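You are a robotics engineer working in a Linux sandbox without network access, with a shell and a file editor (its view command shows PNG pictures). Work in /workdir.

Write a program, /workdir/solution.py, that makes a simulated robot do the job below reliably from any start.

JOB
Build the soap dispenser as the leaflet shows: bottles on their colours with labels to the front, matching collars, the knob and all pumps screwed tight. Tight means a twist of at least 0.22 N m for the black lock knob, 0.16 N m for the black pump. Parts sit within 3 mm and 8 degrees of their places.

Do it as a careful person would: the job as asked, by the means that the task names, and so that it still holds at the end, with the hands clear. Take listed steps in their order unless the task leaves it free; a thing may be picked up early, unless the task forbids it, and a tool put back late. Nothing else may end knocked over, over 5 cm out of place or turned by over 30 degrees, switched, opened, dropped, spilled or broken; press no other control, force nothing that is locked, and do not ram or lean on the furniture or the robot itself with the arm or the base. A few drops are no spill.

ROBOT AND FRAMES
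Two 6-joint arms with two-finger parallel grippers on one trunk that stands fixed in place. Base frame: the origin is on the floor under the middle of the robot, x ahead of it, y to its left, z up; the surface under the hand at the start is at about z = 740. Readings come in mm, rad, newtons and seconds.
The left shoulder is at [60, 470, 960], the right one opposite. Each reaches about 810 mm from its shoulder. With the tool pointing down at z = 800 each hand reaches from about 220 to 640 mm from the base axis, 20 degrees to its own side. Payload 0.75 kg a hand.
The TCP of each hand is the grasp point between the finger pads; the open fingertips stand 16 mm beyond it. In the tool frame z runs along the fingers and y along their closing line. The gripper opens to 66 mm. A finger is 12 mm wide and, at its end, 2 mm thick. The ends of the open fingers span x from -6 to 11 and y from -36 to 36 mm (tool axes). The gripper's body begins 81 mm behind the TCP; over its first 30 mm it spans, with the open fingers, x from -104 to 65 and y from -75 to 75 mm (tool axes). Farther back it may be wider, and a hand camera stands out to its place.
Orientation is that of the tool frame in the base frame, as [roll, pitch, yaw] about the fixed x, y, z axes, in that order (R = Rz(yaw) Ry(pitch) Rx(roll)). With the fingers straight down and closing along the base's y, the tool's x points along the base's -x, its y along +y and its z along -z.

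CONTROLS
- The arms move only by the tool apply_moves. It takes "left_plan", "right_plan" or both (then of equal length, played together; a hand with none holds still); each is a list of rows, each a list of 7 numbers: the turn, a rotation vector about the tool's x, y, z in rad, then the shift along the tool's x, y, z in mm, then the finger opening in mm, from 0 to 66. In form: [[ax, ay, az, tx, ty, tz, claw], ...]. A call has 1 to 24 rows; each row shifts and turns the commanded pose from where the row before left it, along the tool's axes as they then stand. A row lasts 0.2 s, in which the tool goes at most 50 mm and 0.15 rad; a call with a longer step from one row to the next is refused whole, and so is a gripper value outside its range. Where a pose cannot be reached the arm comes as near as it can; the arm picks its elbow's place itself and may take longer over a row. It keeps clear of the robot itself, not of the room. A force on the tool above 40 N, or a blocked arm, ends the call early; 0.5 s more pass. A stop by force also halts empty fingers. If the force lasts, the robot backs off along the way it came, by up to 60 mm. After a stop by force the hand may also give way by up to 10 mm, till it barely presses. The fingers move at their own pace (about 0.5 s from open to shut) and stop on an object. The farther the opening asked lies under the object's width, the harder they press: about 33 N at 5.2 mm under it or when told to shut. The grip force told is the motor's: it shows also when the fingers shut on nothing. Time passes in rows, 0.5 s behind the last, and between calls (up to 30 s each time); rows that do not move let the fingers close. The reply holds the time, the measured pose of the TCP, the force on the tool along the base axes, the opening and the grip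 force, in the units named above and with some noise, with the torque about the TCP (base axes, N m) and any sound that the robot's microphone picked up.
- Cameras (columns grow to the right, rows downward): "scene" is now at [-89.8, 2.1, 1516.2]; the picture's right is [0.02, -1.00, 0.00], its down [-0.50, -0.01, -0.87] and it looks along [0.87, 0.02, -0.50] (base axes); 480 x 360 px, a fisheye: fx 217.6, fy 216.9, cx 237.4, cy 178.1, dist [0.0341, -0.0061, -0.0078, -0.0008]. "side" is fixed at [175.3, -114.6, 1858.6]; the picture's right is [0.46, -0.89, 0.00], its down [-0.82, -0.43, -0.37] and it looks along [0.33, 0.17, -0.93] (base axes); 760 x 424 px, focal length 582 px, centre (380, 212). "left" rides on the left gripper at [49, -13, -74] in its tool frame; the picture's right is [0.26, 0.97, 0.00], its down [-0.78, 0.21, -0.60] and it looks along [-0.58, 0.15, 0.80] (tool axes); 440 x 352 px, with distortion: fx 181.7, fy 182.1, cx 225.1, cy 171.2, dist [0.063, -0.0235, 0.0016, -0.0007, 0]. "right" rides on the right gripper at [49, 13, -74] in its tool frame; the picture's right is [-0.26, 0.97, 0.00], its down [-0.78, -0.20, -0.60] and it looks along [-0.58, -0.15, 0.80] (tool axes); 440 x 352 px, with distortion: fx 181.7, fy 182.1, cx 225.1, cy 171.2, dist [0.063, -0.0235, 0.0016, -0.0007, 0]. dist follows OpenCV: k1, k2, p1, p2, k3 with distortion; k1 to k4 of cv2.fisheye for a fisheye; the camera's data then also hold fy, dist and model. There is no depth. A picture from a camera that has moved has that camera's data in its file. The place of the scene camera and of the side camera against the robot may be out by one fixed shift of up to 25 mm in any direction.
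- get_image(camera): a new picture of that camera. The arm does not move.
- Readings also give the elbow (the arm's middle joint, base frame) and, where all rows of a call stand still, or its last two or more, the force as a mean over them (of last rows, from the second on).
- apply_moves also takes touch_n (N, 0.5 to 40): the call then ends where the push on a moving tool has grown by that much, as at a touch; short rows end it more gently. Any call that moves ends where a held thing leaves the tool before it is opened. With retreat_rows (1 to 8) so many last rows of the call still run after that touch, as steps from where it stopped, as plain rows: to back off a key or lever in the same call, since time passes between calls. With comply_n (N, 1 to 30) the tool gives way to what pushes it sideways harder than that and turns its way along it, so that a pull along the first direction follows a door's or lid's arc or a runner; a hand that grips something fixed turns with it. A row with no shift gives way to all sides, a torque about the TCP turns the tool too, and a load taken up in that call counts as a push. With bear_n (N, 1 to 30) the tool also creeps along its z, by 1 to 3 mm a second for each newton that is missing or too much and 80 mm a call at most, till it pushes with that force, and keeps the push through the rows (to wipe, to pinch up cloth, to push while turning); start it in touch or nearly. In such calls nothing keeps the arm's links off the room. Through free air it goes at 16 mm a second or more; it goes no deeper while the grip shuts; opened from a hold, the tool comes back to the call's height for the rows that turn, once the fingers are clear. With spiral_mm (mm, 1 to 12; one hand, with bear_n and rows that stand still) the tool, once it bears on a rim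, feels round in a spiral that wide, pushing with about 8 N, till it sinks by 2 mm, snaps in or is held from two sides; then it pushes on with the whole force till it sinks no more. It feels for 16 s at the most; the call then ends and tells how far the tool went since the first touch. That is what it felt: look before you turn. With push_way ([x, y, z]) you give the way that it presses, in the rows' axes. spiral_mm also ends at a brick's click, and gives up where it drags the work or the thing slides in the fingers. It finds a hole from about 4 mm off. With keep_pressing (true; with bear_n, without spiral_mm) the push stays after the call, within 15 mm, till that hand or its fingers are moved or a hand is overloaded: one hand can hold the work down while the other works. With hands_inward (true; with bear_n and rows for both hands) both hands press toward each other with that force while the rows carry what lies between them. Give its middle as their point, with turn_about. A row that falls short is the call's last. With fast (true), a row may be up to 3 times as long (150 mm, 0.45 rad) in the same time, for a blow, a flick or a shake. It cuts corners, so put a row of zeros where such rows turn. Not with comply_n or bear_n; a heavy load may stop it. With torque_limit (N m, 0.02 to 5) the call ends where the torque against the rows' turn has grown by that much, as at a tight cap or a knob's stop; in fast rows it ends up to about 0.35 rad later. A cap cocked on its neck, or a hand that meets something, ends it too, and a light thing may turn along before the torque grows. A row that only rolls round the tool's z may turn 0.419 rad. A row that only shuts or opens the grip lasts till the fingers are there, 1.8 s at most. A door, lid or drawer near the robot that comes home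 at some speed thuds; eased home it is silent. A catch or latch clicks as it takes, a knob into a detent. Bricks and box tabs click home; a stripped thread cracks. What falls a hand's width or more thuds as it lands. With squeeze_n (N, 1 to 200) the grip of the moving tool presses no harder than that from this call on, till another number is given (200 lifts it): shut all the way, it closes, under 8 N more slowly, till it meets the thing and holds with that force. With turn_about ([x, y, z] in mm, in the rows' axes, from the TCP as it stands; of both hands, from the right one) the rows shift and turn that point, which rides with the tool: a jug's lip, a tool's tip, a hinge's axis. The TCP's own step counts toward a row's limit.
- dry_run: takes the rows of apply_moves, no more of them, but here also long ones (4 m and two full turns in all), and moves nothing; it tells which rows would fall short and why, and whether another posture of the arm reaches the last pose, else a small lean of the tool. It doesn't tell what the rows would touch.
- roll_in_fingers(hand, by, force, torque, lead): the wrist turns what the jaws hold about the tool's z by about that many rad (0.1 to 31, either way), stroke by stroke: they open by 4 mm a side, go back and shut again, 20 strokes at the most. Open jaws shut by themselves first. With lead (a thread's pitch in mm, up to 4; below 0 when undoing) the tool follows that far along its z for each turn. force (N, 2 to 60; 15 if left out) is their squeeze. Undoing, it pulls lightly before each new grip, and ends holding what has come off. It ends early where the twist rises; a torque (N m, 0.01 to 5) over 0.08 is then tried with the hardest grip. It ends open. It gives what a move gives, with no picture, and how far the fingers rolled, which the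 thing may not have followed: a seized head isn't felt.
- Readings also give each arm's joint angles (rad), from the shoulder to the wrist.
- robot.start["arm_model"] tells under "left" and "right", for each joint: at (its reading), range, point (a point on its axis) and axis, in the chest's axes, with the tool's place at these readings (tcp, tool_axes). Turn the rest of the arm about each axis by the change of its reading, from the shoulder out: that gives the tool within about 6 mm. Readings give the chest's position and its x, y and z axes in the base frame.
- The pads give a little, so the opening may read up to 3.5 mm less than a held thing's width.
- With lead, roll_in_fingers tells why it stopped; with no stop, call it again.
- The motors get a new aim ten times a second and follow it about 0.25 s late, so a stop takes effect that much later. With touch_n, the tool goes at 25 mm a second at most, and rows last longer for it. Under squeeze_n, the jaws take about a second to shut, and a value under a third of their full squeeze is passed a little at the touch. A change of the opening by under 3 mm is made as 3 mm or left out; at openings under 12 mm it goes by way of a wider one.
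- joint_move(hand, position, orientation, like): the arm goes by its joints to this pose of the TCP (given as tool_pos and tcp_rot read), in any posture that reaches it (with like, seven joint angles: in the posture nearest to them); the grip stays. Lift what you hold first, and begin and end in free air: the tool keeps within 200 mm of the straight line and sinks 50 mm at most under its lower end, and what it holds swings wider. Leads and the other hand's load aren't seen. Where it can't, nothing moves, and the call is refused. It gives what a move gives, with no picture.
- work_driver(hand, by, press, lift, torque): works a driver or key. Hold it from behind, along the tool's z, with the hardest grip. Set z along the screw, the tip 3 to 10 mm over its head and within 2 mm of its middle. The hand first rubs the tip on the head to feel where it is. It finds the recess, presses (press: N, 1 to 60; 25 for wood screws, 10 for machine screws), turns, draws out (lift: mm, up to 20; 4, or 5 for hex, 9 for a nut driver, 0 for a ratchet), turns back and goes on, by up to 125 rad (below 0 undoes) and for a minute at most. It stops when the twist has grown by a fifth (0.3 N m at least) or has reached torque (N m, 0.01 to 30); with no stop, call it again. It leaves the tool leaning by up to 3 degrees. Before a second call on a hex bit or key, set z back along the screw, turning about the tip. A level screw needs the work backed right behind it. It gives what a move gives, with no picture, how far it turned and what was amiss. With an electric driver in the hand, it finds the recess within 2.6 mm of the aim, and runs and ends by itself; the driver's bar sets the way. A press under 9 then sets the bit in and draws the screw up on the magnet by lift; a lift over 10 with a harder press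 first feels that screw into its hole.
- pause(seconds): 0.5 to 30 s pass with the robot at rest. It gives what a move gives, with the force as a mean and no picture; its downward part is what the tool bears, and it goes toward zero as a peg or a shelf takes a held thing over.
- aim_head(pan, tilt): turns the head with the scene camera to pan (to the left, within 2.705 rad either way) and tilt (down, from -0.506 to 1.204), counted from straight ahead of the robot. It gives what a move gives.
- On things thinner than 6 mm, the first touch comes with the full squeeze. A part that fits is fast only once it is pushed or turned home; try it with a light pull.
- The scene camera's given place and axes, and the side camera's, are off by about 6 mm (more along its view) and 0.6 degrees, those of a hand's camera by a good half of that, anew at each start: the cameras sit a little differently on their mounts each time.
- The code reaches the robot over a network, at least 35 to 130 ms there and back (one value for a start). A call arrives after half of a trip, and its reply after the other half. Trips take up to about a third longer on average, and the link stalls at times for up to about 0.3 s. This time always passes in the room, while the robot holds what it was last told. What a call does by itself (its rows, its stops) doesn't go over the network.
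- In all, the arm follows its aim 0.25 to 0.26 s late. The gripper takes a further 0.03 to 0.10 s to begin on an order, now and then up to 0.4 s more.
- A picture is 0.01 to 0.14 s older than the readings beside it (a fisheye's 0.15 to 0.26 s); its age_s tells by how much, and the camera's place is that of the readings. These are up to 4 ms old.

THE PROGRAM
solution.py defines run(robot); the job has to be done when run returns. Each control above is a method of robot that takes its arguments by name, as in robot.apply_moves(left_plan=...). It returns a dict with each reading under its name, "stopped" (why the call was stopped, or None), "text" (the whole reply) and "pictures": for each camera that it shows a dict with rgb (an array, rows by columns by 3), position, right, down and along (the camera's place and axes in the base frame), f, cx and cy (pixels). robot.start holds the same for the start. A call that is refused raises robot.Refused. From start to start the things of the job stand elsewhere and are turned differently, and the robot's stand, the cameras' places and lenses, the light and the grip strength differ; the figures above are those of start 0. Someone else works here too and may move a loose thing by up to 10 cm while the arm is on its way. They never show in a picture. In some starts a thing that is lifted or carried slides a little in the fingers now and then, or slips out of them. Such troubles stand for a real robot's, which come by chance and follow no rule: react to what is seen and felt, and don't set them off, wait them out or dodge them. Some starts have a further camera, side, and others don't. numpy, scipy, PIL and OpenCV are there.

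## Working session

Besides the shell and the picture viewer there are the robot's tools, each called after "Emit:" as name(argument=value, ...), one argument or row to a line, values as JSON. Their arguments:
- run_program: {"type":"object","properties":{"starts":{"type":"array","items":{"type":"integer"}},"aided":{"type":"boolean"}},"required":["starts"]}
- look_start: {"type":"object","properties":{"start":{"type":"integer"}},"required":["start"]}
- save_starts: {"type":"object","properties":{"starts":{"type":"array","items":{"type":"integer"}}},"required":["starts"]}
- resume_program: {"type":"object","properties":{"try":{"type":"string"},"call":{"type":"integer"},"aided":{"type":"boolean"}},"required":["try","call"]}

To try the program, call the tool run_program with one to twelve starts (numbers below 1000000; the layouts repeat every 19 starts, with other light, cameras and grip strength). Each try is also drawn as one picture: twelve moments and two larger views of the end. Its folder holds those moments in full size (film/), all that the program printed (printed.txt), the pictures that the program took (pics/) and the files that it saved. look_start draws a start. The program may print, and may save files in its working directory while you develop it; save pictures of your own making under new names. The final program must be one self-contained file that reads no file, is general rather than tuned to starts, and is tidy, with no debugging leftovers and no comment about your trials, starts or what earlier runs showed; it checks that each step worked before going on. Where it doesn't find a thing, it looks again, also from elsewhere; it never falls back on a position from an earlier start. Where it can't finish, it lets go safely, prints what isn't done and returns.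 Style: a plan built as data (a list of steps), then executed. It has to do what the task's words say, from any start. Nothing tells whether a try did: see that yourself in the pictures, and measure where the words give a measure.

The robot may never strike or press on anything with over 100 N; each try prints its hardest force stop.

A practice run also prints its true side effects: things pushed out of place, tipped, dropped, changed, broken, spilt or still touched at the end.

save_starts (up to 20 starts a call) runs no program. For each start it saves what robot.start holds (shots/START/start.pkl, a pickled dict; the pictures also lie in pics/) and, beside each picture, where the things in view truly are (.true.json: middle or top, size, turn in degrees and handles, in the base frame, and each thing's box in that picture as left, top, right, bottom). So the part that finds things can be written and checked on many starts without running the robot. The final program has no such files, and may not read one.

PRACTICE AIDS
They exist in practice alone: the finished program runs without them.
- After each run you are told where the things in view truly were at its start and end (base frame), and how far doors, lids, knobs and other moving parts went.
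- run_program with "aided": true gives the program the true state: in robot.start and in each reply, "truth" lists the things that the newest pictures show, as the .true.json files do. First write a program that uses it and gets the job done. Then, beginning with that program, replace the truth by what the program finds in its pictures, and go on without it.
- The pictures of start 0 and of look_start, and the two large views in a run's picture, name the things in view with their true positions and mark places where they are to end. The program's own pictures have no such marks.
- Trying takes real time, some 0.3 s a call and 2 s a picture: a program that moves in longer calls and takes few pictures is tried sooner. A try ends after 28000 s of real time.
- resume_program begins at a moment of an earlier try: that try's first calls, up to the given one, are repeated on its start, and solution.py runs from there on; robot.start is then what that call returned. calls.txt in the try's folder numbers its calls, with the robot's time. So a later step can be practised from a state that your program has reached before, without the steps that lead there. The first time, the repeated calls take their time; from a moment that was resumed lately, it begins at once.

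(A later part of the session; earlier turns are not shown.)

```bash
cd /workdir && cat src/70_cell.py src/80_steps.py src/90_run.py
```

```text
# ---------------------------------------------------------------- looking and moving

LARGE = ("leaflet", "rack", *(f"{colour} bottle" for colour in COLOURS), "stand")
SMALL = ("plate", *(f"{colour} collar" for colour in COLOURS), "pump", "pump", "pump", "knob")


def patch(x, y, reach):
    """Points on a square of the table."""
    return np.mgrid[-1:1:5j, -1:1:5j, 0:1].reshape(3, -1).T * reach + [x, y, TABLE + 15]


class Cell:
    """The robot, and what it knows of the things on the table."""

    def __init__(self, robot):
        self.link, self.belief = Link(robot), Belief()
        self.arms = {side: Arm(self.link, side, self.belief) for side in SIDE}
        self.head, self.tried = Camera(self.belief), None
        self.things = [Thing(self.belief, kind) for kind in ("room", "rest", *LARGE, *SMALL)]
        self.thing("room").put(np.eye(4), SURE)
        for arm in self.arms.values():
            self.view_from(arm, robot.start["pictures"][arm.side])

    def thing(self, kind):
        return next(thing for thing in self.things if thing.kind == kind)

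    def held_by(self, arm):
        return next((thing for thing in self.things if thing.known and thing.carrier is arm.hand), None)

    def scenery(self, *without):
        return Scenery([thing for thing in self.things if thing not in without and not isinstance(thing.carrier, Calibration)])

    def view_from(self, arm, picture):
        arm.hand.note_posture()
        view = View(picture, arm.camera, arm.hand, arm.width())
        if arm.width() > OPEN - 1:
            arm.camera.mounted = arm.camera.mounted or fit_mount(view, self.belief)
            arm.camera.last_open_view = view
        return view

    def look_over(self):
        """Seeks the large things with the head's camera."""
        picture = self.link.call("get_image", camera="scene")["pictures"]["scene"]
        self.head.mount(picture, SCENE_CAMERA_DOUBT)
        view = View(picture, self.head)
        found = [thing for thing in map(self.thing, LARGE) if not thing.known and search(view, thing, self.things, self.belief)]
        fit(view, found, self.things, self.belief)
        for thing in found:
            thing.doubt(0.4 * STANDING)

    def look(self, arm, seeking=()):
        """Brings the belief up to date from a picture of the hand's camera; gives the things that it confirms."""
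        view = self.view_from(arm, self.link.call("get_image", camera=arm.side)["pictures"][arm.side])
        seen = observe(view, self.things, self.belief)
        for thing, (match, size) in seen.items():
            if match > 0.5 or size > 30:
                thing.astray = match < 0.35 and not thing.fixed and not isinstance(thing.carrier, Calibration)
        missing = [thing for thing in self.things if thing.kind in LOOKOUTS and (thing.astray and thing in seen or thing in seeking)]
        failed, found = set(), []
        for thing in missing:
            if thing.kind not in failed and (thing.astray or not thing.known):
                near = None if thing in seeking else thing.pose()[:3, 3]
                found.append(thing) if search(view, thing, self.things, self.belief, near) else failed.add(thing.kind)
        if found:
            seen.update(fit(view, found, self.things, self.belief))
        if self.thing("plate") in found and not self.thing("rest").known:
            self.thing("rest").put(lifted(self.thing("plate").pose(), -REST_TOP), SURE, self.thing("plate"))
        confirmed = [thing for thing, (match, size) in seen.items() if match > 0.5 and size >= 12]
        for thing in confirmed:
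            if thing.kind in LABELLED:
                note_label(view, thing, Scenery(self.things))
        return confirmed

    def park(self, arm):
        if not arm.parked:
            self.move(arm, frame(pointing(0.6 * SIDE[arm.side]), (230, -640 * SIDE[arm.side], 1060)))
            arm.parked = True

    def travel(self, arm, goal):
        """Takes a hand to a goal through free air, with the other arm out of the way."""
        for other in self.arms.values():
            if other is not arm:
                self.park(other)
        arm.parked = False
        self.move(arm, goal)

    def move(self, arm, goal):
        held = self.held_by(arm)
        load = apply(inverse(arm.pose()) @ held.pose(), held.shape.skin) if held else np.zeros((0, 3))
        if not arm.follow(timed(arm.side, route(arm, self.scenery(), goal, load))):
            raise Trouble(f"the {arm.side} arm was stopped on its way")

    def look_at(self, points, sides=tuple(SIDE), seeking=(), **wishes):
        """Looks at points from the best viewpoint of the given arms."""
        options = [(cost + 0.7 * arm.parked, arm, tool) for side in sides
                   for cost, arm, tool in viewpoints(self.arms[side], self.scenery(), points, **wishes)[:1]]
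        if not options:
            return []
        _, arm, tool = min(options, key=lambda option: option[0])
        arm.claw = OPEN
        self.travel(arm, tool)
        return self.look(arm, seeking)

    def seek(self, thing):
        """Looks over the table, spot by spot and from several sides, till a thing is found."""
        rack = self.thing("rack")
        hints = [thing.pose()[:3, 3]] if thing.known else []
        if thing.kind == "pump" and rack.known:
            hints += [apply(rack.pose(), (x, 0, 0)) for x in (-150, 150, 0)]
        spots = [np.array([x, y, TABLE]) for x in (270, 430, 590) for y in range(-600, 601, 200)]
        spots = hints + sorted(spots, key=lambda spot: min(norm(spot - hint) for hint in hints or [spots[3]]))
        views = [(spot, yaw) for spot in hints for yaw in (0.0, 1.2, -1.2)] + [(spot, yaw) for yaw in (0.0, 1.2) for spot in spots]
        for spot, yaw in views:
            if thing.known and not thing.astray:
                return
            self.look_at(patch(*spot[:2], 90), seeking=[thing], yaw=yaw)
        if thing.astray or not thing.known:
            raise Trouble(f"the {thing.kind} was not found")

    def seek_label(self, bottle):
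        """Looks at a bottle's unseen faces till the label's face is known."""
        for attempt in range(5):
            if bottle.shape is LABELLED[bottle.kind]:
                return
            faces = [bottle.pose() @ frame(rz(k * np.pi / 2)) for k in range(4) if bottle.votes[k] > -0.6]
            faces = sorted(faces or [bottle.pose()], key=lambda face: -face[0, 1])
            face = faces[attempt // 2 % len(faces)]
            self.look_at(apply(face, LABEL_POINTS), facing=-face[:3, 1] @ rz(0.5 * (attempt % 2)))
        if bottle.shape is not LABELLED[bottle.kind]:
            raise Trouble(f"the label of the {bottle.kind} was not found")


# ---------------------------------------------------------------- taking and putting

SURVEY_VIEWS = [("right", 470, -540, 0.0), ("right", 330, -300, 1.2), ("right", 500, -280, -0.6), ("right", 380, -70, 0.3),
                ("left", 300, 330, 0.6), ("left", 500, 300, -0.9), ("left", 340, 60, 1.2), ("left", 480, 60, 0.0)]


def survey(cell):
    """Finds every thing of the job, and with that the offsets of both arms."""
    cell.link.call("aim_head", pan=0.0, tilt=0.95)
    for arm in cell.arms.values():
        cell.park(arm)
    cell.look_over()
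    for side, x, y, yaw in SURVEY_VIEWS:
        cell.look_at(patch(x, y, 130), [side], cell.things, yaw=yaw, distances=(240, 310))
    for thing in cell.things:
        if thing.kind in LOOKOUTS and thing.kind != "leaflet":
            cell.seek(thing)


def aim(cell, arm, goal, point=(0, 0, 0), within=0.8):
    """Moves and looks by turns till the hand is at a goal that follows the belief."""
    for _ in range(3):
        arm.settle(goal(), within, point=point, tries=4)
        confirmed = cell.look(arm)
        off, turn = arm.miss(goal(), point)
        if norm(off * [1, 1, 0.5]) < 2.5 * within and turn < 0.02:
            break
    arm.settle(goal(), within, point=point, tries=5)
    return confirmed


def holds(arm, thing):
    return abs(arm.width() + 1 - CARRYING[thing.kind].width) < 4.5


def take(cell, thing, arm, grasp):
    handling, planned = CARRYING[thing.kind], thing.pose() @ grasp
    arm.claw = handling.opening
    cell.travel(arm, backed(planned, STANDOFF))
    if thing not in cell.look(arm):
        thing.astray = True
        raise Trouble(f"the {thing.kind} is not where it was seen")
    distance, turn = apart(thing.pose() @ grasp, planned)
    if distance > 20 or turn > 0.25 or thing.shape is SHAPES[thing.kind] and thing.kind in LABELLED:
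        raise Trouble(f"the {thing.kind} lies otherwise than planned")
    arm.go(backed(thing.pose() @ grasp, 8), 20.0)
    cell.look(arm)
    arm.settle(thing.pose() @ grasp, 1.0, 0.012, tries=5)
    arm.grip(0)
    if not holds(arm, thing):
        thing.doubt(thing.slack)
        raise Trouble(f"the fingers missed the {thing.kind}")
    for other in cell.things:
        if other.carrier is thing:
            other.put(other.pose(), SURE)
    rise = 110 if thing.carrier else 45
    aside = apply(inverse(arm.pose()) @ thing.pose(), handling.pinch)[1] * arm.pose()[:3, 1]
    thing.put(shifted(thing.pose(), -aside), GRIPPED, arm.hand)
    if not arm.go(within_reach(arm.side, lifted(arm.pose(), rise)), 15.0, free=False):
        raise Trouble(f"the {thing.kind} did not come up")
    cell.look(arm)


def lower(arm, goal, centre):
    """Goes down to a goal, wiggling where the part catches; tells whether the hand got there."""
    angles = np.arange(16) * np.pi / 4
    circling = [spun(shifted(goal, 2.5 * np.array([np.cos(a), np.sin(a), 0])), centre, 0.035 * np.sin(a / 2)) for a in angles]
    for path in (arm.line(goal, 4.0), [joints_for(arm.side, pose) for pose in [*circling, goal]]):
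        if not arm.follow(path, free=False):
            return False
        if arm.pose()[2, 3] - goal[2, 3] < 3:
            return True
    return False


def put(cell, thing, move):
    arm, carrier, rims = move.arm, move.seats.carrier, move.seats.rims

    def seat():
        return carrier.pose() @ move.seat if carrier else move.seat

    def goal(height):
        return lifted(seat(), height) @ inverse(thing.pose()) @ arm.pose()

    def check_grip():
        if not holds(arm, thing):
            raise Trouble(f"the {thing.kind} slipped out of the fingers")

    cell.travel(arm, goal(rims[0] + 15))
    thing.doubt(0.5 * GRIPPED)
    cell.look(arm)
    for rim in rims:
        leading = (0, 0, rims[-1] - rim)
        for _ in range(3):
            check_grip()
            aim(cell, arm, lambda: goal(rim + 6), apply(inverse(arm.pose()) @ thing.pose(), leading), 0.7 if rim == rims[-1] else 1.5)
            if lower(arm, goal(max(rim - 7, -1)), seat()[:3, 3]):
                break
            arm.go(lifted(arm.pose(), 10), 8.0, free=False)
            thing.doubt(GRIPPED)
        else:
            raise Trouble(f"the {thing.kind} catches on its way down")
    if rims[-1] > 6 and not lower(arm, goal(-1), seat()[:3, 3]):
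        raise Trouble(f"the {thing.kind} does not go all the way down")
    check_grip()
    thing.put(thing.pose(), PERCHED if carrier else 0.3 * STANDING, carrier)
    thing.slack = thing.slack if carrier else STANDING
    arm.let_go(CARRYING[thing.kind].opening, 50)
    if carrier:
        carrier.doubt(JOSTLED)
    if thing not in cell.look(arm):
        thing.astray = True
        raise Trouble(f"the {thing.kind} is not where it was put")
    return inverse(seat()) @ thing.pose()


def fit_part(cell, step):
    """Brings a part to its place on the stand; tells whether it is there, or only on its way."""
    stand, arms = cell.thing("stand"), list(cell.arms.values())
    yaws = [0.0] if step.kind in (*LABELLED, "plate") else np.arange(12) * np.pi / 6
    seats = Seats(stand, np.array([frame(rz(yaw), step.place) for yaw in yaws]), step.rims)

    def best_move(thing):
        scenery = cell.scenery(thing)
        return plan_move(arms, scenery, thing, seats, spare_seats(scenery, thing, cell.thing("rack"), cell.thing("rest")))

    loose = [thing for thing in cell.things if thing.kind == step.kind and not thing.fixed]
    thing = min(loose, key=lambda thing: (not isinstance(thing.carrier, Calibration), thing.carrier is not stand, thing.astray, thing.carrier is None))
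    if not isinstance(thing.carrier, Calibration):
        cell.seek(thing)
        if thing.kind in LABELLED:
            cell.seek_label(thing)
        move = best_move(thing)
        cell.tried = move.arm, thing.pose() @ move.grasp
        take(cell, thing, move.arm, move.grasp)
    move = best_move(thing)
    cell.tried = move.arm, (move.seats.carrier.pose() if move.seats.carrier else np.eye(4)) @ move.seat @ move.grasp
    error = put(cell, thing, move)
    if move.seats is not seats:
        return False
    turn = norm(turn_of(error[:3, :3])) if len(yaws) == 1 else np.arccos(min(error[2, 2], 1))
    if norm(error[:3, 3]) > 3 or turn > np.radians(6):
        raise Trouble(f"the {thing.kind} does not sit in its place")
    thing.put(stand.pose() @ move.seat @ frame(rz(heading(error) * (len(yaws) > 1))), SEATED, stand)
    thing.fixed = stand.fixed = True
    return True


# ---------------------------------------------------------------- screwing

Thread = namedtuple("Thread", "pinch width pitch turn twist")  # height and width of the grip; mm a turn; rad and N m till tight
THREADS = {"knob": Thread(10.5, 28.0, 1.25, 39.0, 0.22), "pump": Thread(38.0, 23.0, 3.0, 12.7, 0.16)}
STROKE_LEANS = (0.0, 0.15, 0.3, 0.45, 0.6, 0.75, 0.9)


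def screwing_pose(thing, yaw, lean):
    R = pointing(yaw, lean)
    return frame(R, thing.pose()[:3, 3] + (THREADS[thing.kind].pinch + 4 * lean) * UP - 11 * R[:, 2])


def plan_strokes(cell, thing, opening):
    """The arm and the lean that allow the longest strokes, and the yaws at which these end and begin."""
    scenery, options = cell.scenery(thing), []
    for arm in cell.arms.values():
        yaws = np.arctan2(*(thing.pose()[:3, 3] - shoulder(arm.side))[[1, 0]]) + np.arange(-60, 61) * 0.05
        for lean in STROKE_LEANS:
            tools = np.array([screwing_pose(thing, yaw, lean) for yaw in yaws])
            costs = np.maximum(strain(arm, tools), crowding(scenery, tools, opening))
            bounds = np.flatnonzero(np.diff(np.r_[0, costs < 1.9, 0])).reshape(-1, 2)
            options += [((yaws[b - 1] - yaws[a]) * (1 - 0.3 * lean - 0.1 * arm.parked), arm, lean, yaws[a], yaws[b - 1]) for a, b in bounds]
    if not options or max(option[0] for option in options) < 0.2:
        raise Trouble(f"no hand can turn the {thing.kind}")
    return max(options, key=lambda option: option[0])[1:]


class Stroke:
    """A clockwise turn of a hand that grips a screwed part; an upright hand turns by its last joint alone."""

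    def __init__(self, arm, centre, lean):
        self.arm, self.centre, self.lean = arm, centre, lean
        self.joints, self.start, self.asked = arm.joints(), arm.pose(), 0.0

    def on(self, angle, pace, **options):
        count = int(abs(angle) / pace - 1e-6) + 1
        angles = self.asked + angle * np.arange(1, count + 1) / count
        self.asked += angle
        if self.lean:
            path = [joints_for(self.arm.side, within_reach(self.arm.side, spun(self.start, self.centre, -a))) for a in angles]
        else:
            path = [self.joints + np.r_[np.zeros(5), SIDE[self.arm.side] * a] for a in angles]
        free = self.arm.follow(path, free=False, **options)
        if not free:
            self.asked = self.made()
        return free

    def made(self):
        if self.lean:
            return self.asked + wrap(heading(self.start) - heading(self.arm.pose()) - self.asked)
        return SIDE[self.arm.side] * (self.arm.joints() - self.joints)[5]

    def twist(self):
        return self.arm.twist_about(self.centre)

    def wring(self, span, idle, needed):
        """Adds twist in small steps; tells whether it has come to more than is needed."""
        twists = []
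        while self.asked < span and len(twists) < 12:
            self.on(0.03, 0.03)
            twists.append(self.twist() - idle)
            if twists[-1] > 1.5 * needed or len(twists) > 5 and min(twists[-4:]) > 1.05 * needed:
                return True
        return False


def tighten(cell, step):
    """Screws the part at a place down, stroke by stroke, till it takes the twist."""
    stand, thread, spout = cell.thing("stand"), THREADS[step.kind], step.kind == "pump"
    place = apply(stand.pose(), step.place)
    thing = min((thing for thing in cell.things if thing.kind == step.kind and thing.fixed), key=lambda thing: norm(thing.pose()[:3, 3] - place))
    opening, idle = OPEN if spout else 50.0, []
    arm, lean, last, first = plan_strokes(cell, thing, opening)
    askew = np.clip((np.pi - first + last) / 2 + 0.2, 0.45, 1.1)
    pace, stopped_at = 0.12 if lean else 0.4, None
    for _ in range(int(3 * thread.turn / (first - last)) + 6):
        yaw = first - spout * max(0.0, (first - heading(thing.pose()) + np.pi / 2 + askew) % np.pi - 2 * askew)
        arm.claw = opening
        if stopped_at is None:
            cell.travel(arm, backed(screwing_pose(thing, yaw, lean), 45))
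        else:
            Stroke(arm, thing.pose()[:3, 3], lean).on(stopped_at - yaw, pace)
        cell.look(arm)
        arm.settle(screwing_pose(thing, yaw, lean), 1.0, 0.015, tries=5)
        if abs(arm.grip(0) + 1 - thread.width) > 4.5:
            raise Trouble(f"the fingers missed the {thing.kind}")
        stroke, span = Stroke(arm, thing.pose()[:3, 3], lean), yaw - last
        brisk = np.clip(thread.turn - 0.7 - thing.turned, 0, span)
        free = brisk < 0.05 or stroke.on(brisk, pace, torque_limit=1.3 * thread.twist)
        if free and brisk > 0.3:
            idle.append(stroke.twist())
        rest = max(np.median(idle), 0.0) if idle else 0.08
        while free and stroke.asked < span - 0.05 and stroke.twist() - rest < 0.7 * thread.twist:
            free = stroke.on(min(span - stroke.asked, 0.7), 0.06, torque_limit=thread.twist)
        tight = stroke.wring(span + 0.1, rest, thread.twist)
        made = stroke.made()
        thing.turned, stopped_at = thing.turned + made, yaw - made
        turned_pose = spun(lifted(thing.pose(), -made * thread.pitch / (2 * np.pi)), thing.pose()[:3, 3], -made)
        thing.put(turned_pose, TURNED, stand)
        stand.doubt(JOSTLED)
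        arm.let_go(opening, 50 if tight else 35 * spout)
        if tight:
            cell.look(arm)
            if thing.turned < 0.8 * thread.turn:
                raise Trouble(f"the {thing.kind} jams before it is down")
            return True
        if thing.turned > 1.15 * thread.turn + 3:
            break
    raise Trouble(f"the {thing.kind} does not get tight")


# ---------------------------------------------------------------- the job

Step = namedtuple("Step", "action kind place rims words")
ATTEMPTS = 8


def build_plan(stand):
    """The leaflet's steps in its order; each arm starts with the pocket that is farthest from it."""
    rightward = sorted(COLOURS, key=lambda colour: -apply(stand.pose(), (POCKET_X[colour], 0, 0))[1])
    plan = [Step(fit_part, f"{colour} bottle", (POCKET_X[colour], POCKET_Y, FLOOR), (15,), f"stand the {colour} bottle on its colour")
            for colour in reversed(rightward)]
    plan += [Step(fit_part, "plate", (0, POCKET_Y, SHOULDERS), (27,), "lay the lock plate over the necks"),
             Step(fit_part, "knob", (0, POST_Y, STUD_TOP - 6), (6,), "set the lock knob on the post"),
             Step(tighten, "knob", (0, POST_Y, PLATE_TOP), (), "screw the lock knob tight")]
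    plan += [Step(fit_part, f"{colour} collar", (POCKET_X[colour], POCKET_Y, PLATE_TOP), (23,), f"put the {colour} collar on its bottle")
             for colour in reversed(rightward)]
    for colour in rightward:
        neck = (POCKET_X[colour], POCKET_Y, NECK_TOP - 8)
        plan += [Step(fit_part, "pump", neck, (102, 31, 8), f"set a pump into the {colour} bottle"),
                 Step(tighten, "pump", neck, (), f"screw the pump of the {colour} bottle tight")]
    return plan


def recover(cell):
    """After trouble: notes what has left the fingers, and takes the hand out of its tight spot."""
    if cell.tried:
        cell.tried[0].shunned.append(cell.tried[1])
    for arm in cell.arms.values():
        held = cell.held_by(arm)
        if held and holds(arm, held):
            bottom = apply(held.pose(), held.shape.skin)[:, 2].min()
            arm.go(within_reach(arm.side, lifted(arm.pose(), np.clip(TABLE + 150 - bottom, 10, 120))), 12.0, free=False)
            continue
        if held:
            held.put(frame(rz(heading(held.pose())), np.r_[held.pose()[:2, 3], TABLE]), STANDING)
            held.astray = True
        if not arm.parked:
            arm.let_go(arm.claw or min(arm.width() + 24, OPEN), 50 if arm.pose()[2, 3] < CRUISE + 30 else 0)


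def perform(cell, step):
    for _ in range(ATTEMPTS):
        cell.tried = None
        try:
            if step.action(cell, step):
                return
        except Trouble as trouble:
            print(f"While trying to {step.words}: {trouble}.")
            recover(cell)
    raise Trouble(f"it was not possible to {step.words}")


def finish(cell):
    """Sets down what a hand still holds, and takes both hands away."""
    for arm in cell.arms.values():
        held = cell.held_by(arm)
        if held:
            scenery = cell.scenery()
            spare = spare_seats(scenery, held, cell.thing("rack"), cell.thing("rest"))
            put(cell, held, plan_move([arm], scenery, held, spare, spare))
        cell.park(arm)


def run(robot):
    cell, plan = Cell(robot), None
    try:
        survey(cell)
        plan = build_plan(cell.thing("stand"))
        while plan:
            perform(cell, plan[0])
            plan.pop(0)
        print("The dispenser is built.")
    except (Trouble, robot.Refused) as trouble:
        print(f"Giving up: {trouble}. Not done:", "; ".join(step.words for step in plan) if plan else "the whole job")
    try:
        finish(cell)
    except (Trouble, robot.Refused) as trouble:
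        print(f"The hands could not be cleared: {trouble}.")
```

```bash
cd /workdir && cat src/60_planning.py src/40_belief.py
```

```text
# ---------------------------------------------------------------- planning

HAND_BODY = np.array([*([0, y, -82, 24] for y in (-52, -26, 0, 26, 52)), [50, -11, -84, 16], [50, 11, -84, 16],
                      [-86, 0, -110, 35], [-45, 0, -115, 26], [0, 0, -130, 34], [0, 0, -170, 36], [0, 0, -205, 45]], float)
JOINT_SPARE = np.array([0.05, 0.06, 0.22, 0.1, 0.1, 0.1])
JOINT_EASE = np.array([0.3, 0.3, 0.45, 0.8, 0.5, 0.5])
STANDOFF = 75.0
CRUISE = TABLE + 160  # hands and loads travel above this level where they can
DETOUR = 2.5  # the cost of setting a part down to take it anew

Seats = namedtuple("Seats", "carrier poses rims")  # poses on the carrier; heights at which the part may catch on its way down
Move = namedtuple("Move", "cost arm grasp seats seat")


def hand_balls(opening):
    """Balls that fill the hand: their middles, their radii, and the gap wanted round each."""
    rise = np.array([1, 5, 10, 16, 24, 34, 46, 60, 74.0])
    half, radius = np.minimum(5.5 + 0.33 * rise, 26), np.minimum(1 + 0.215 * rise, 12)
    fingers = [np.c_[2 + across * (half - radius), side * (opening / 2 + 0.1 * rise + radius), 16 - rise, radius]
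               for side in (-1, 1) for across in (-1, 0, 1)]
    balls = np.vstack([*fingers, HAND_BODY])
    return balls[:, :3], balls[:, 3], np.clip(1.5 + 0.3 * (16 - balls[:, 2]), 2, 25)


def strain(arm, tools):
    """The cost of tool poses from the joints' nearness to their limits; infinite out of reach."""
    q = joints_for(arm.side, tools) - arm.offsets()
    room = np.minimum(q - JOINT_LOW, JOINT_HIGH - q)
    costs = np.sum(ramp(room - JOINT_SPARE, JOINT_EASE, 0) ** 2 + 5 * ramp(room, JOINT_SPARE, 0), -1)
    return np.where(room.min(-1) > 0, costs, np.inf)


def crowding(scenery, tools, opening):
    """The cost of tool poses from the hand's nearness to things; infinite where it would touch."""
    middles, radii, wanted = hand_balls(opening)
    ease = (scenery.gaps(apply_each(tools, middles), radii) / wanted).min(-1)
    return np.where(ease > 0, 4 * ramp(ease, 1, 0) ** 2 + 5 * ramp(ease, 0.25, 0), np.inf)


class Handling:
    """The ways to hold a kind of part: across a pinch point that lies depth beyond the TCP, at various yaws and leans."""

    def __init__(self, kind, width, opening, pinch, depth, leans, yaws=np.arange(24) * np.pi / 12):
        self.width, self.opening, self.pinch, self.depth, self.leans = width, opening, np.array(pinch, float), depth, leans
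        alone = Thing(Belief(), kind)
        alone.put(np.eye(4), SURE)
        grasps = np.array([self.grasp(yaw, lean) for lean in leans for yaw in yaws])
        middles, radii, _ = hand_balls(width + 3)
        clear = Scenery([alone]).gaps(apply_each(grasps, middles), radii, floor=-1e3).min(1) > 1
        self.grasps, self.costs = grasps[clear], np.repeat(np.abs(leans) + (np.array(leans) < 0) * 0.2, len(yaws))[clear]

    def grasp(self, yaw, lean):
        R = pointing(yaw, lean)
        return frame(R, self.pinch + 4 * abs(lean) * UP - R @ [1.5, 0, self.depth])


CARRYING = {
    "plate": Handling("plate", 31.8, 52, (0, 44, 2), 4.5, (-0.3, 0, 0.1, 0.2, 0.3, 0.4, 0.55, 0.7, 0.85), (-np.pi / 2, np.pi / 2)),
    "knob": Handling("knob", 28, 52, (0, 0, 10.5), 11, (-0.3, 0, 0.2, 0.4, 0.55, 0.7)),
    "pump": Handling("pump", 32.8, 54, (0, 0, 10), 10, (-1.1, -0.9, -0.3, 0, 0.25, 0.5, 0.7, 0.85, 1.0, 1.15)),
    **dict.fromkeys([f"{colour} bottle" for colour in COLOURS], Handling("blue bottle", 23.6, 50, (0, 0, 116), 7, (-0.3, 0, 0.2, 0.4, 0.6, 0.8))),
    **dict.fromkeys([f"{colour} collar" for colour in COLOURS], Handling("blue collar", 39.4, 60, (0, 0, 5.5), 13, (-0.3, 0, 0.2, 0.4, 0.55))),
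}


def site_costs(arm, scenery, opening, grasps, seats):
    """For each seat and grasp, the cost of coming to the tool pose from behind and of rising from it."""
    tools = (seats.carrier.pose() @ seats.poses if seats.carrier else seats.poses)[:, None] @ grasps
    behind, above = within_reach(arm.side, backed(tools, STANDOFF)), lifted(tools, seats.rims[0] + 6)
    costs = strain(arm, tools) + 0.3 * strain(arm, behind) + 0.6 * strain(arm, above)
    for pose in arm.shunned:
        costs += 2 * ramp(norm(apply_each(tools, HAND_BODY[:, :3]) - apply(pose, HAND_BODY[:, :3])).max(-1), 70, 25)
    for poses in (tools, backed(tools, 30), behind, above) if scenery else ():
        reached = np.isfinite(costs)
        if reached.any():
            costs[reached] += (1.0 if poses is tools else 0.3) * crowding(scenery, poses[reached], opening)
    return costs


def spare_seats(scenery, thing, rack, rest):
    """Where a part can be set down for a while: a pump in the rack, the plate on its rest, anything else on the bare table."""
    if thing.kind == "pump":
        holes = [hole for hole in np.array([(x, 0, RACK_TOP) for x in RACK_HOLES]) if scenery.gaps(apply(rack.pose(), [hole + 15 * UP]))[0] > 5]
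        return Seats(rack, np.reshape([frame(rz(k * np.pi / 6), hole) for hole in holes for k in range(12)], (-1, 4, 4)), (94, 23))
    if thing.kind == "plate":
        poses = [rest.pose() @ frame(rz(yaw + skew)) @ frame(p=(0, y, REST_TOP)) for yaw in (0, np.pi) for skew in (-0.2, 0, 0.2) for y in (-20, 0, 14)]
    else:
        spots = np.mgrid[240:601:24, -312:313:24, TABLE:TABLE + 1].reshape(3, -1).T
        room = norm(thing.shape.skin[:, :2]).max() + 12
        poses = [frame(rz(k * np.pi / 4), spot) for spot in spots[scenery.gaps(spots + 8 * UP, cap=room, floor=0) >= room] for k in range(8)]
    return Seats(None, np.reshape(poses, (-1, 4, 4)), (0,))


def plan_move(arms, scenery, thing, seats, spare):
    """The best way to bring a part to its seats: straight there, or first to a spare seat from which that is easier."""
    handling, holder = CARRYING[thing.kind], [arm for arm in arms if thing.carrier is arm.hand]
    here = Seats(None, thing.pose()[None], (94 if thing.carrier else 0,))

    def costs(arm, grasps, places, checked=True):
        return site_costs(arm, checked and scenery, handling.opening, grasps, places)

    def cheapest(places, extra):
        tables = [(start + costs(arm, grasps, places) + extra, arm, grasps) for arm, grasps, start in holds]
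        table, arm, grasps = min(tables, key=lambda entry: entry[0].min())
        seat, grasp = np.unravel_index(table.argmin(), table.shape)
        return Move(table.min(), arm, grasps[grasp], places, places.poses[seat])

    def onward(places, checked):
        return DETOUR + np.min([(end + costs(arm, handling.grasps, places, checked)).min(1) for arm, end in ends], 0)[:, None]

    holds = [(arm, (inverse(thing.pose()) @ arm.pose())[None], 0) for arm in holder]
    holds = holds or [(arm, handling.grasps, handling.costs + costs(arm, handling.grasps, here) + 0.7 * arm.parked) for arm in arms]
    best = cheapest(seats, 0)
    if best.cost > DETOUR and len(spare.poses):
        ends = [(arm, handling.costs + costs(arm, handling.grasps, seats).min(0) + 0.7 * arm.parked) for arm in arms]
        first = np.min([(start + costs(arm, grasps, spare, False)).min(1) for arm, grasps, start in holds], 0)
        squeeze = 2 * ramp(scenery.gaps(apply_each(spare.poses, thing.shape.skin), floor=0).min(1), 30, 10) * (thing.kind not in ("pump", "plate"))
        chosen = np.argsort(first + squeeze + onward(spare, False)[:, 0])[:40]
        spare = spare._replace(poses=spare.poses[chosen])
        best = min(best, cheapest(spare, squeeze[chosen, None] + onward(spare, True)), key=lambda move: move.cost)
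    if best.cost == np.inf:
        raise Trouble(f"no hand can bring the {thing.kind} to its place")
    return best


def path_rows(side, path):
    """How many rows each stretch of a joint path takes, and the tool's poses along it."""
    poses = np.array([forward(side, q) for q in path])
    cosines = (np.einsum("kij,kij->k", poses[1:, :3, :3], poses[:-1, :3, :3]) - 1) / 2
    rows = [norm(np.diff(poses[:, :3, 3], axis=0)) / 38, np.arccos(np.clip(cosines, -1, 1)) / 0.135, np.abs(np.diff(path, axis=0)).max(1) / 0.16]
    return np.max(rows, 0) + 1e-6, poses


def route(arm, scenery, goal, load):
    """Joint waypoints to a goal that keep the hand and its load (points in the tool's frame) clear."""
    middles, radii, _ = hand_balls(max(arm.width(), arm.claw))
    middles, radii = np.vstack([middles, load]), np.r_[radii, np.zeros(len(load))]

    def leg(a, b, tight_ends):
        rows, poses = path_rows(arm.side, np.linspace(a, b, int(np.abs(b - a).max() / 0.07) + 4))
        balls = apply_each(poses, middles)
        gaps = scenery.gaps(balls, radii, 35.0).min(1)
        sideways = norm(np.diff(poses[:, :2, 3], axis=0)) / 38
        low = ramp((balls[1:, :, 2] - radii).min(1), CRUISE, CRUISE - 40) @ sideways
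        touching = gaps.min() < min([10.0, *(gaps[end] - 0.3 * abs(gaps[end]) - 0.5 for end in tight_ends)])
        return rows.sum() + 1.5 * low + 25 * ramp(gaps[1:], 35, 0) ** 2 @ rows + 1e4 * touching

    def stops_near(q):
        pose = forward(arm.side, q)
        inward = unit((shoulder(arm.side) - pose[:3, 3]) * [1, 1, 0])
        poses = [shifted(pose, up * UP + back * inward) for up in (40, 90, 150) for back in (0, 60, 140) if pose[2, 3] + up < 1120]
        return [q] + [stop for stop in (joints_for(arm.side, pose) for pose in poses) if within_limits(stop - arm.offsets())]

    start, end = arm.joints(), joints_for(arm.side, within_reach(arm.side, goal))
    starts = [(leg(start, stop, [0]), stop) for stop in stops_near(start)]
    ends = [(leg(stop, end, [-1]), stop) for stop in stops_near(end)]
    pairs = sorted(((a + b + np.abs(p - q).max() / 0.16, a + b, p, q) for a, p in starts for b, q in ends), key=lambda pair: pair[0])
    best = 1e4, None
    for least, so_far, p, q in pairs:
        if least < best[0]:
            cost = so_far + leg(p, q, [0] * (p is start) + [-1] * (q is end))
            best = min(best, (cost, [start, p, q, end]), key=lambda option: option[0])
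    if best[1] is None:
        raise Trouble("there is no clear way for the arm")
    return best[1]


def timed(side, waypoints):
    """One joint position for each row along waypoints, eased at both ends."""
    path = np.vstack([np.linspace(a, b, 12) for a, b in zip(waypoints, waypoints[1:])])
    times = np.r_[0, np.cumsum(path_rows(side, path)[0])]
    paces = np.r_[0.35, 0.7, np.ones(max(int(times[-1] - 1.0), 0)), 0.7, 0.35]
    moments = np.cumsum(paces) / paces.sum() * times[-1]
    return np.transpose([np.interp(moments, times, joint) for joint in path.T])


def viewpoints(arm, scenery, points, yaw=None, facing=None, distances=(170, 240, 310)):
    """Tool poses from which the hand's camera sees points well, with their costs, best first."""
    middle, view = points.mean(0), arm.camera.last_open_view
    bearing = np.arctan2(*(middle - shoulder(arm.side))[[1, 0]])
    turns, leans, backs = np.array([(turn, lean, back) for turn in np.arange(-7, 8) * 0.35 for lean in (-0.25, 0.0, 0.25, 0.5, 0.75) for back in distances]).T
    axes = np.array([frame(pointing(bearing + turn, lean), middle) for turn, lean in zip(turns, leans)])
    tools = backed(axes, backs[:, None])
    tools = np.vstack([tools, shifted(tools, tools[:, :3, 0] * backs[:, None] * 0.6)])
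    eyes = tools @ inverse(arm.pose()) @ arm.camera.pose()
    local = (points - eyes[:, None, :3, 3]) @ eyes[:, :3, :3]
    shown = (view.pick(view.clear, view.through_lens(local)) > 0) & (local[..., 2] > 40)
    costs = 0.5 * strain(arm, tools) + 6 * (1 - shown.mean(1)) + norm(eyes[:, :3, 3] - middle) / 300
    costs += 0.1 * np.abs(joints_for(arm.side, tools) - arm.joints()).max(1) + 2 * ramp(tools[:, 2, 3], CRUISE + 30, CRUISE - 30)
    if yaw is not None:
        costs += np.tile(np.abs(turns - yaw * SIDE[arm.side]), 2)
    if facing is not None:
        costs += 8 * ramp(unit(eyes[:, :3, 3] - middle) @ facing, 0.5, 0.1)
    best = [k for k in np.argsort(costs)[:25] if costs[k] < np.inf]
    for k in best:
        depths = scenery.first_hits(eyes[k, :3, 3], points)[1]
        costs[k] += 6 * np.mean(shown[k] & (depths < norm(points - eyes[k, :3, 3]) - 30)) + 2 * crowding(scenery, tools[k], OPEN + 20)
    return sorted(((costs[k], arm, tools[k]) for k in best if costs[k] < np.inf), key=lambda option: option[0])

# ---------------------------------------------------------------- what is known, and how well

# Doubts about a pose: turns about, then shifts along, the axes of what carries it.
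SURE = np.zeros(6)
STANDING = np.array([0.001, 0.001, 0.15, 8.0, 8.0, 0.2])
LYING = np.array([0.15, 0.15, 0.15, 8.0, 8.0, 3.0])
SEATED = np.array([0.006, 0.006, 0.012, 0.4, 0.4, 0.2])
PERCHED = np.array([0.03, 0.03, 0.2, 1.5, 1.5, 2.0])
GRIPPED = np.array([0.03, 0.08, 0.04, 2.0, 0.7, 2.0])
TURNED = np.array([0.008, 0.008, 0.2, 0.5, 0.5, 0.6])
JOSTLED = np.array([0.0, 0.0, 0.005, 0.7, 0.7, 0.0])
JOINT_DOUBT = np.radians([1.5, 1.0, 1.0, 2.5, 2.0, 2.5])
POSTURE_DOUBT = np.radians([0.07, 0.07, 0.07, 0.12, 0.12, 0.12])
HAND_CAMERA_DOUBT = np.array([0.006, 0.006, 0.006, 6.0, 4.0, 7.0])
SCENE_CAMERA_DOUBT = np.array([0.011, 0.011, 0.011, 15.0, 15.0, 17.0])


class Belief:
    """Corrections to the joints, the cameras and the things' poses, with their joint covariance."""

    def __init__(self):
        self.state, self.spread = np.zeros(0), np.zeros((0, 0))

    def add(self, doubt):
        part = slice(len(self.state), len(self.state) + len(doubt))
        self.state, self.spread = np.pad(self.state, (0, len(doubt))), np.pad(self.spread, (0, len(doubt)))
        self.fade(part, 0.0, doubt)
        return part

    def saved(self):
        return self.state.copy(), self.spread.copy()

    def restore(self, saved):
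        self.state, self.spread = saved[0].copy(), saved[1].copy()

    def fade(self, part, keep, doubt):
        """Keeps a share of a part's corrections and adds fresh doubt."""
        self.state[part] *= keep
        self.spread[part, :] *= keep
        self.spread[:, part] *= keep
        self.spread[part, part] += np.diag(np.square(doubt))


class Calibration:
    """An arm's true frame: the read joints with a lasting offset and one that changes with the posture."""

    def __init__(self, belief, side, read_joints):
        self.belief, self.side, self.read_joints = belief, side, read_joints
        self.lasting, self.passing = belief.add(JOINT_DOUBT), belief.add(POSTURE_DOUBT)
        self.posture = np.zeros(6)

    def offsets(self):
        return self.belief.state[self.lasting] + self.belief.state[self.passing]

    def note_posture(self):
        keep = np.exp(-norm(self.read_joints() - self.posture) / 1.2)
        self.belief.fade(self.passing, keep, POSTURE_DOUBT * np.sqrt(1 - keep ** 2))
        self.posture = self.read_joints()

    def place(self):
        """The pose, and its twist for each correction."""
        pose, axes, points = arm_frames(self.side, self.read_joints() + self.offsets())
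        twists = np.zeros((6, len(self.belief.state)))
        twists[:, self.lasting] = twists[:, self.passing] = np.c_[axes, np.cross(points, axes)].T
        return pose, twists


class Thing:
    """Something with a pose, carried by the table (None), another thing or an arm's calibration."""

    def __init__(self, belief, kind):
        self.belief, self.kind, self.shape, self.part = belief, kind, SHAPES.get(kind), belief.add(SURE)
        self.carrier, self.pivot, self.rest, self.known = None, np.eye(4), np.eye(4), False
        self.slack, self.fixed, self.astray, self.votes, self.turned = SURE, False, False, np.zeros(4), 0.0

    def put(self, pose, doubt, carrier=None):
        local = inverse(carrier.place()[0]) @ pose if carrier else pose
        self.pivot = frame(p=(0, 0, 0) if isinstance(carrier, Calibration) and self.shape else local[:3, 3])
        self.carrier, self.rest, self.known = carrier, inverse(self.pivot) @ local, True
        self.slack, self.astray = doubt, False
        self.belief.fade(self.part, 0.0, doubt)

    def doubt(self, more):
        self.belief.fade(self.part, 1.0, more)

    def place(self):
        base, twists = self.carrier.place() if self.carrier else (np.eye(4), np.zeros((6, len(self.belief.state))))
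        moved = base @ self.pivot @ nudge(self.belief.state[self.part])
        axes = base[:3, :3].T
        twists[:, self.part] = np.r_[np.c_[axes, np.cross(moved[:3, 3], axes)], np.c_[0 * axes, axes]].T
        return moved @ self.rest, twists

    def pose(self):
        return self.place()[0]


class Camera(Thing):
    def __init__(self, belief):
        super().__init__(belief, "camera")
        self.greys, self.mounted, self.last_open_view = [], False, None

    def mount(self, picture, doubt, hand=None):
        axes = Rotation.from_matrix(np.transpose([picture[name] for name in ("right", "down", "along")])).as_matrix()
        self.put(frame(axes, picture["position"]), doubt, hand)
```

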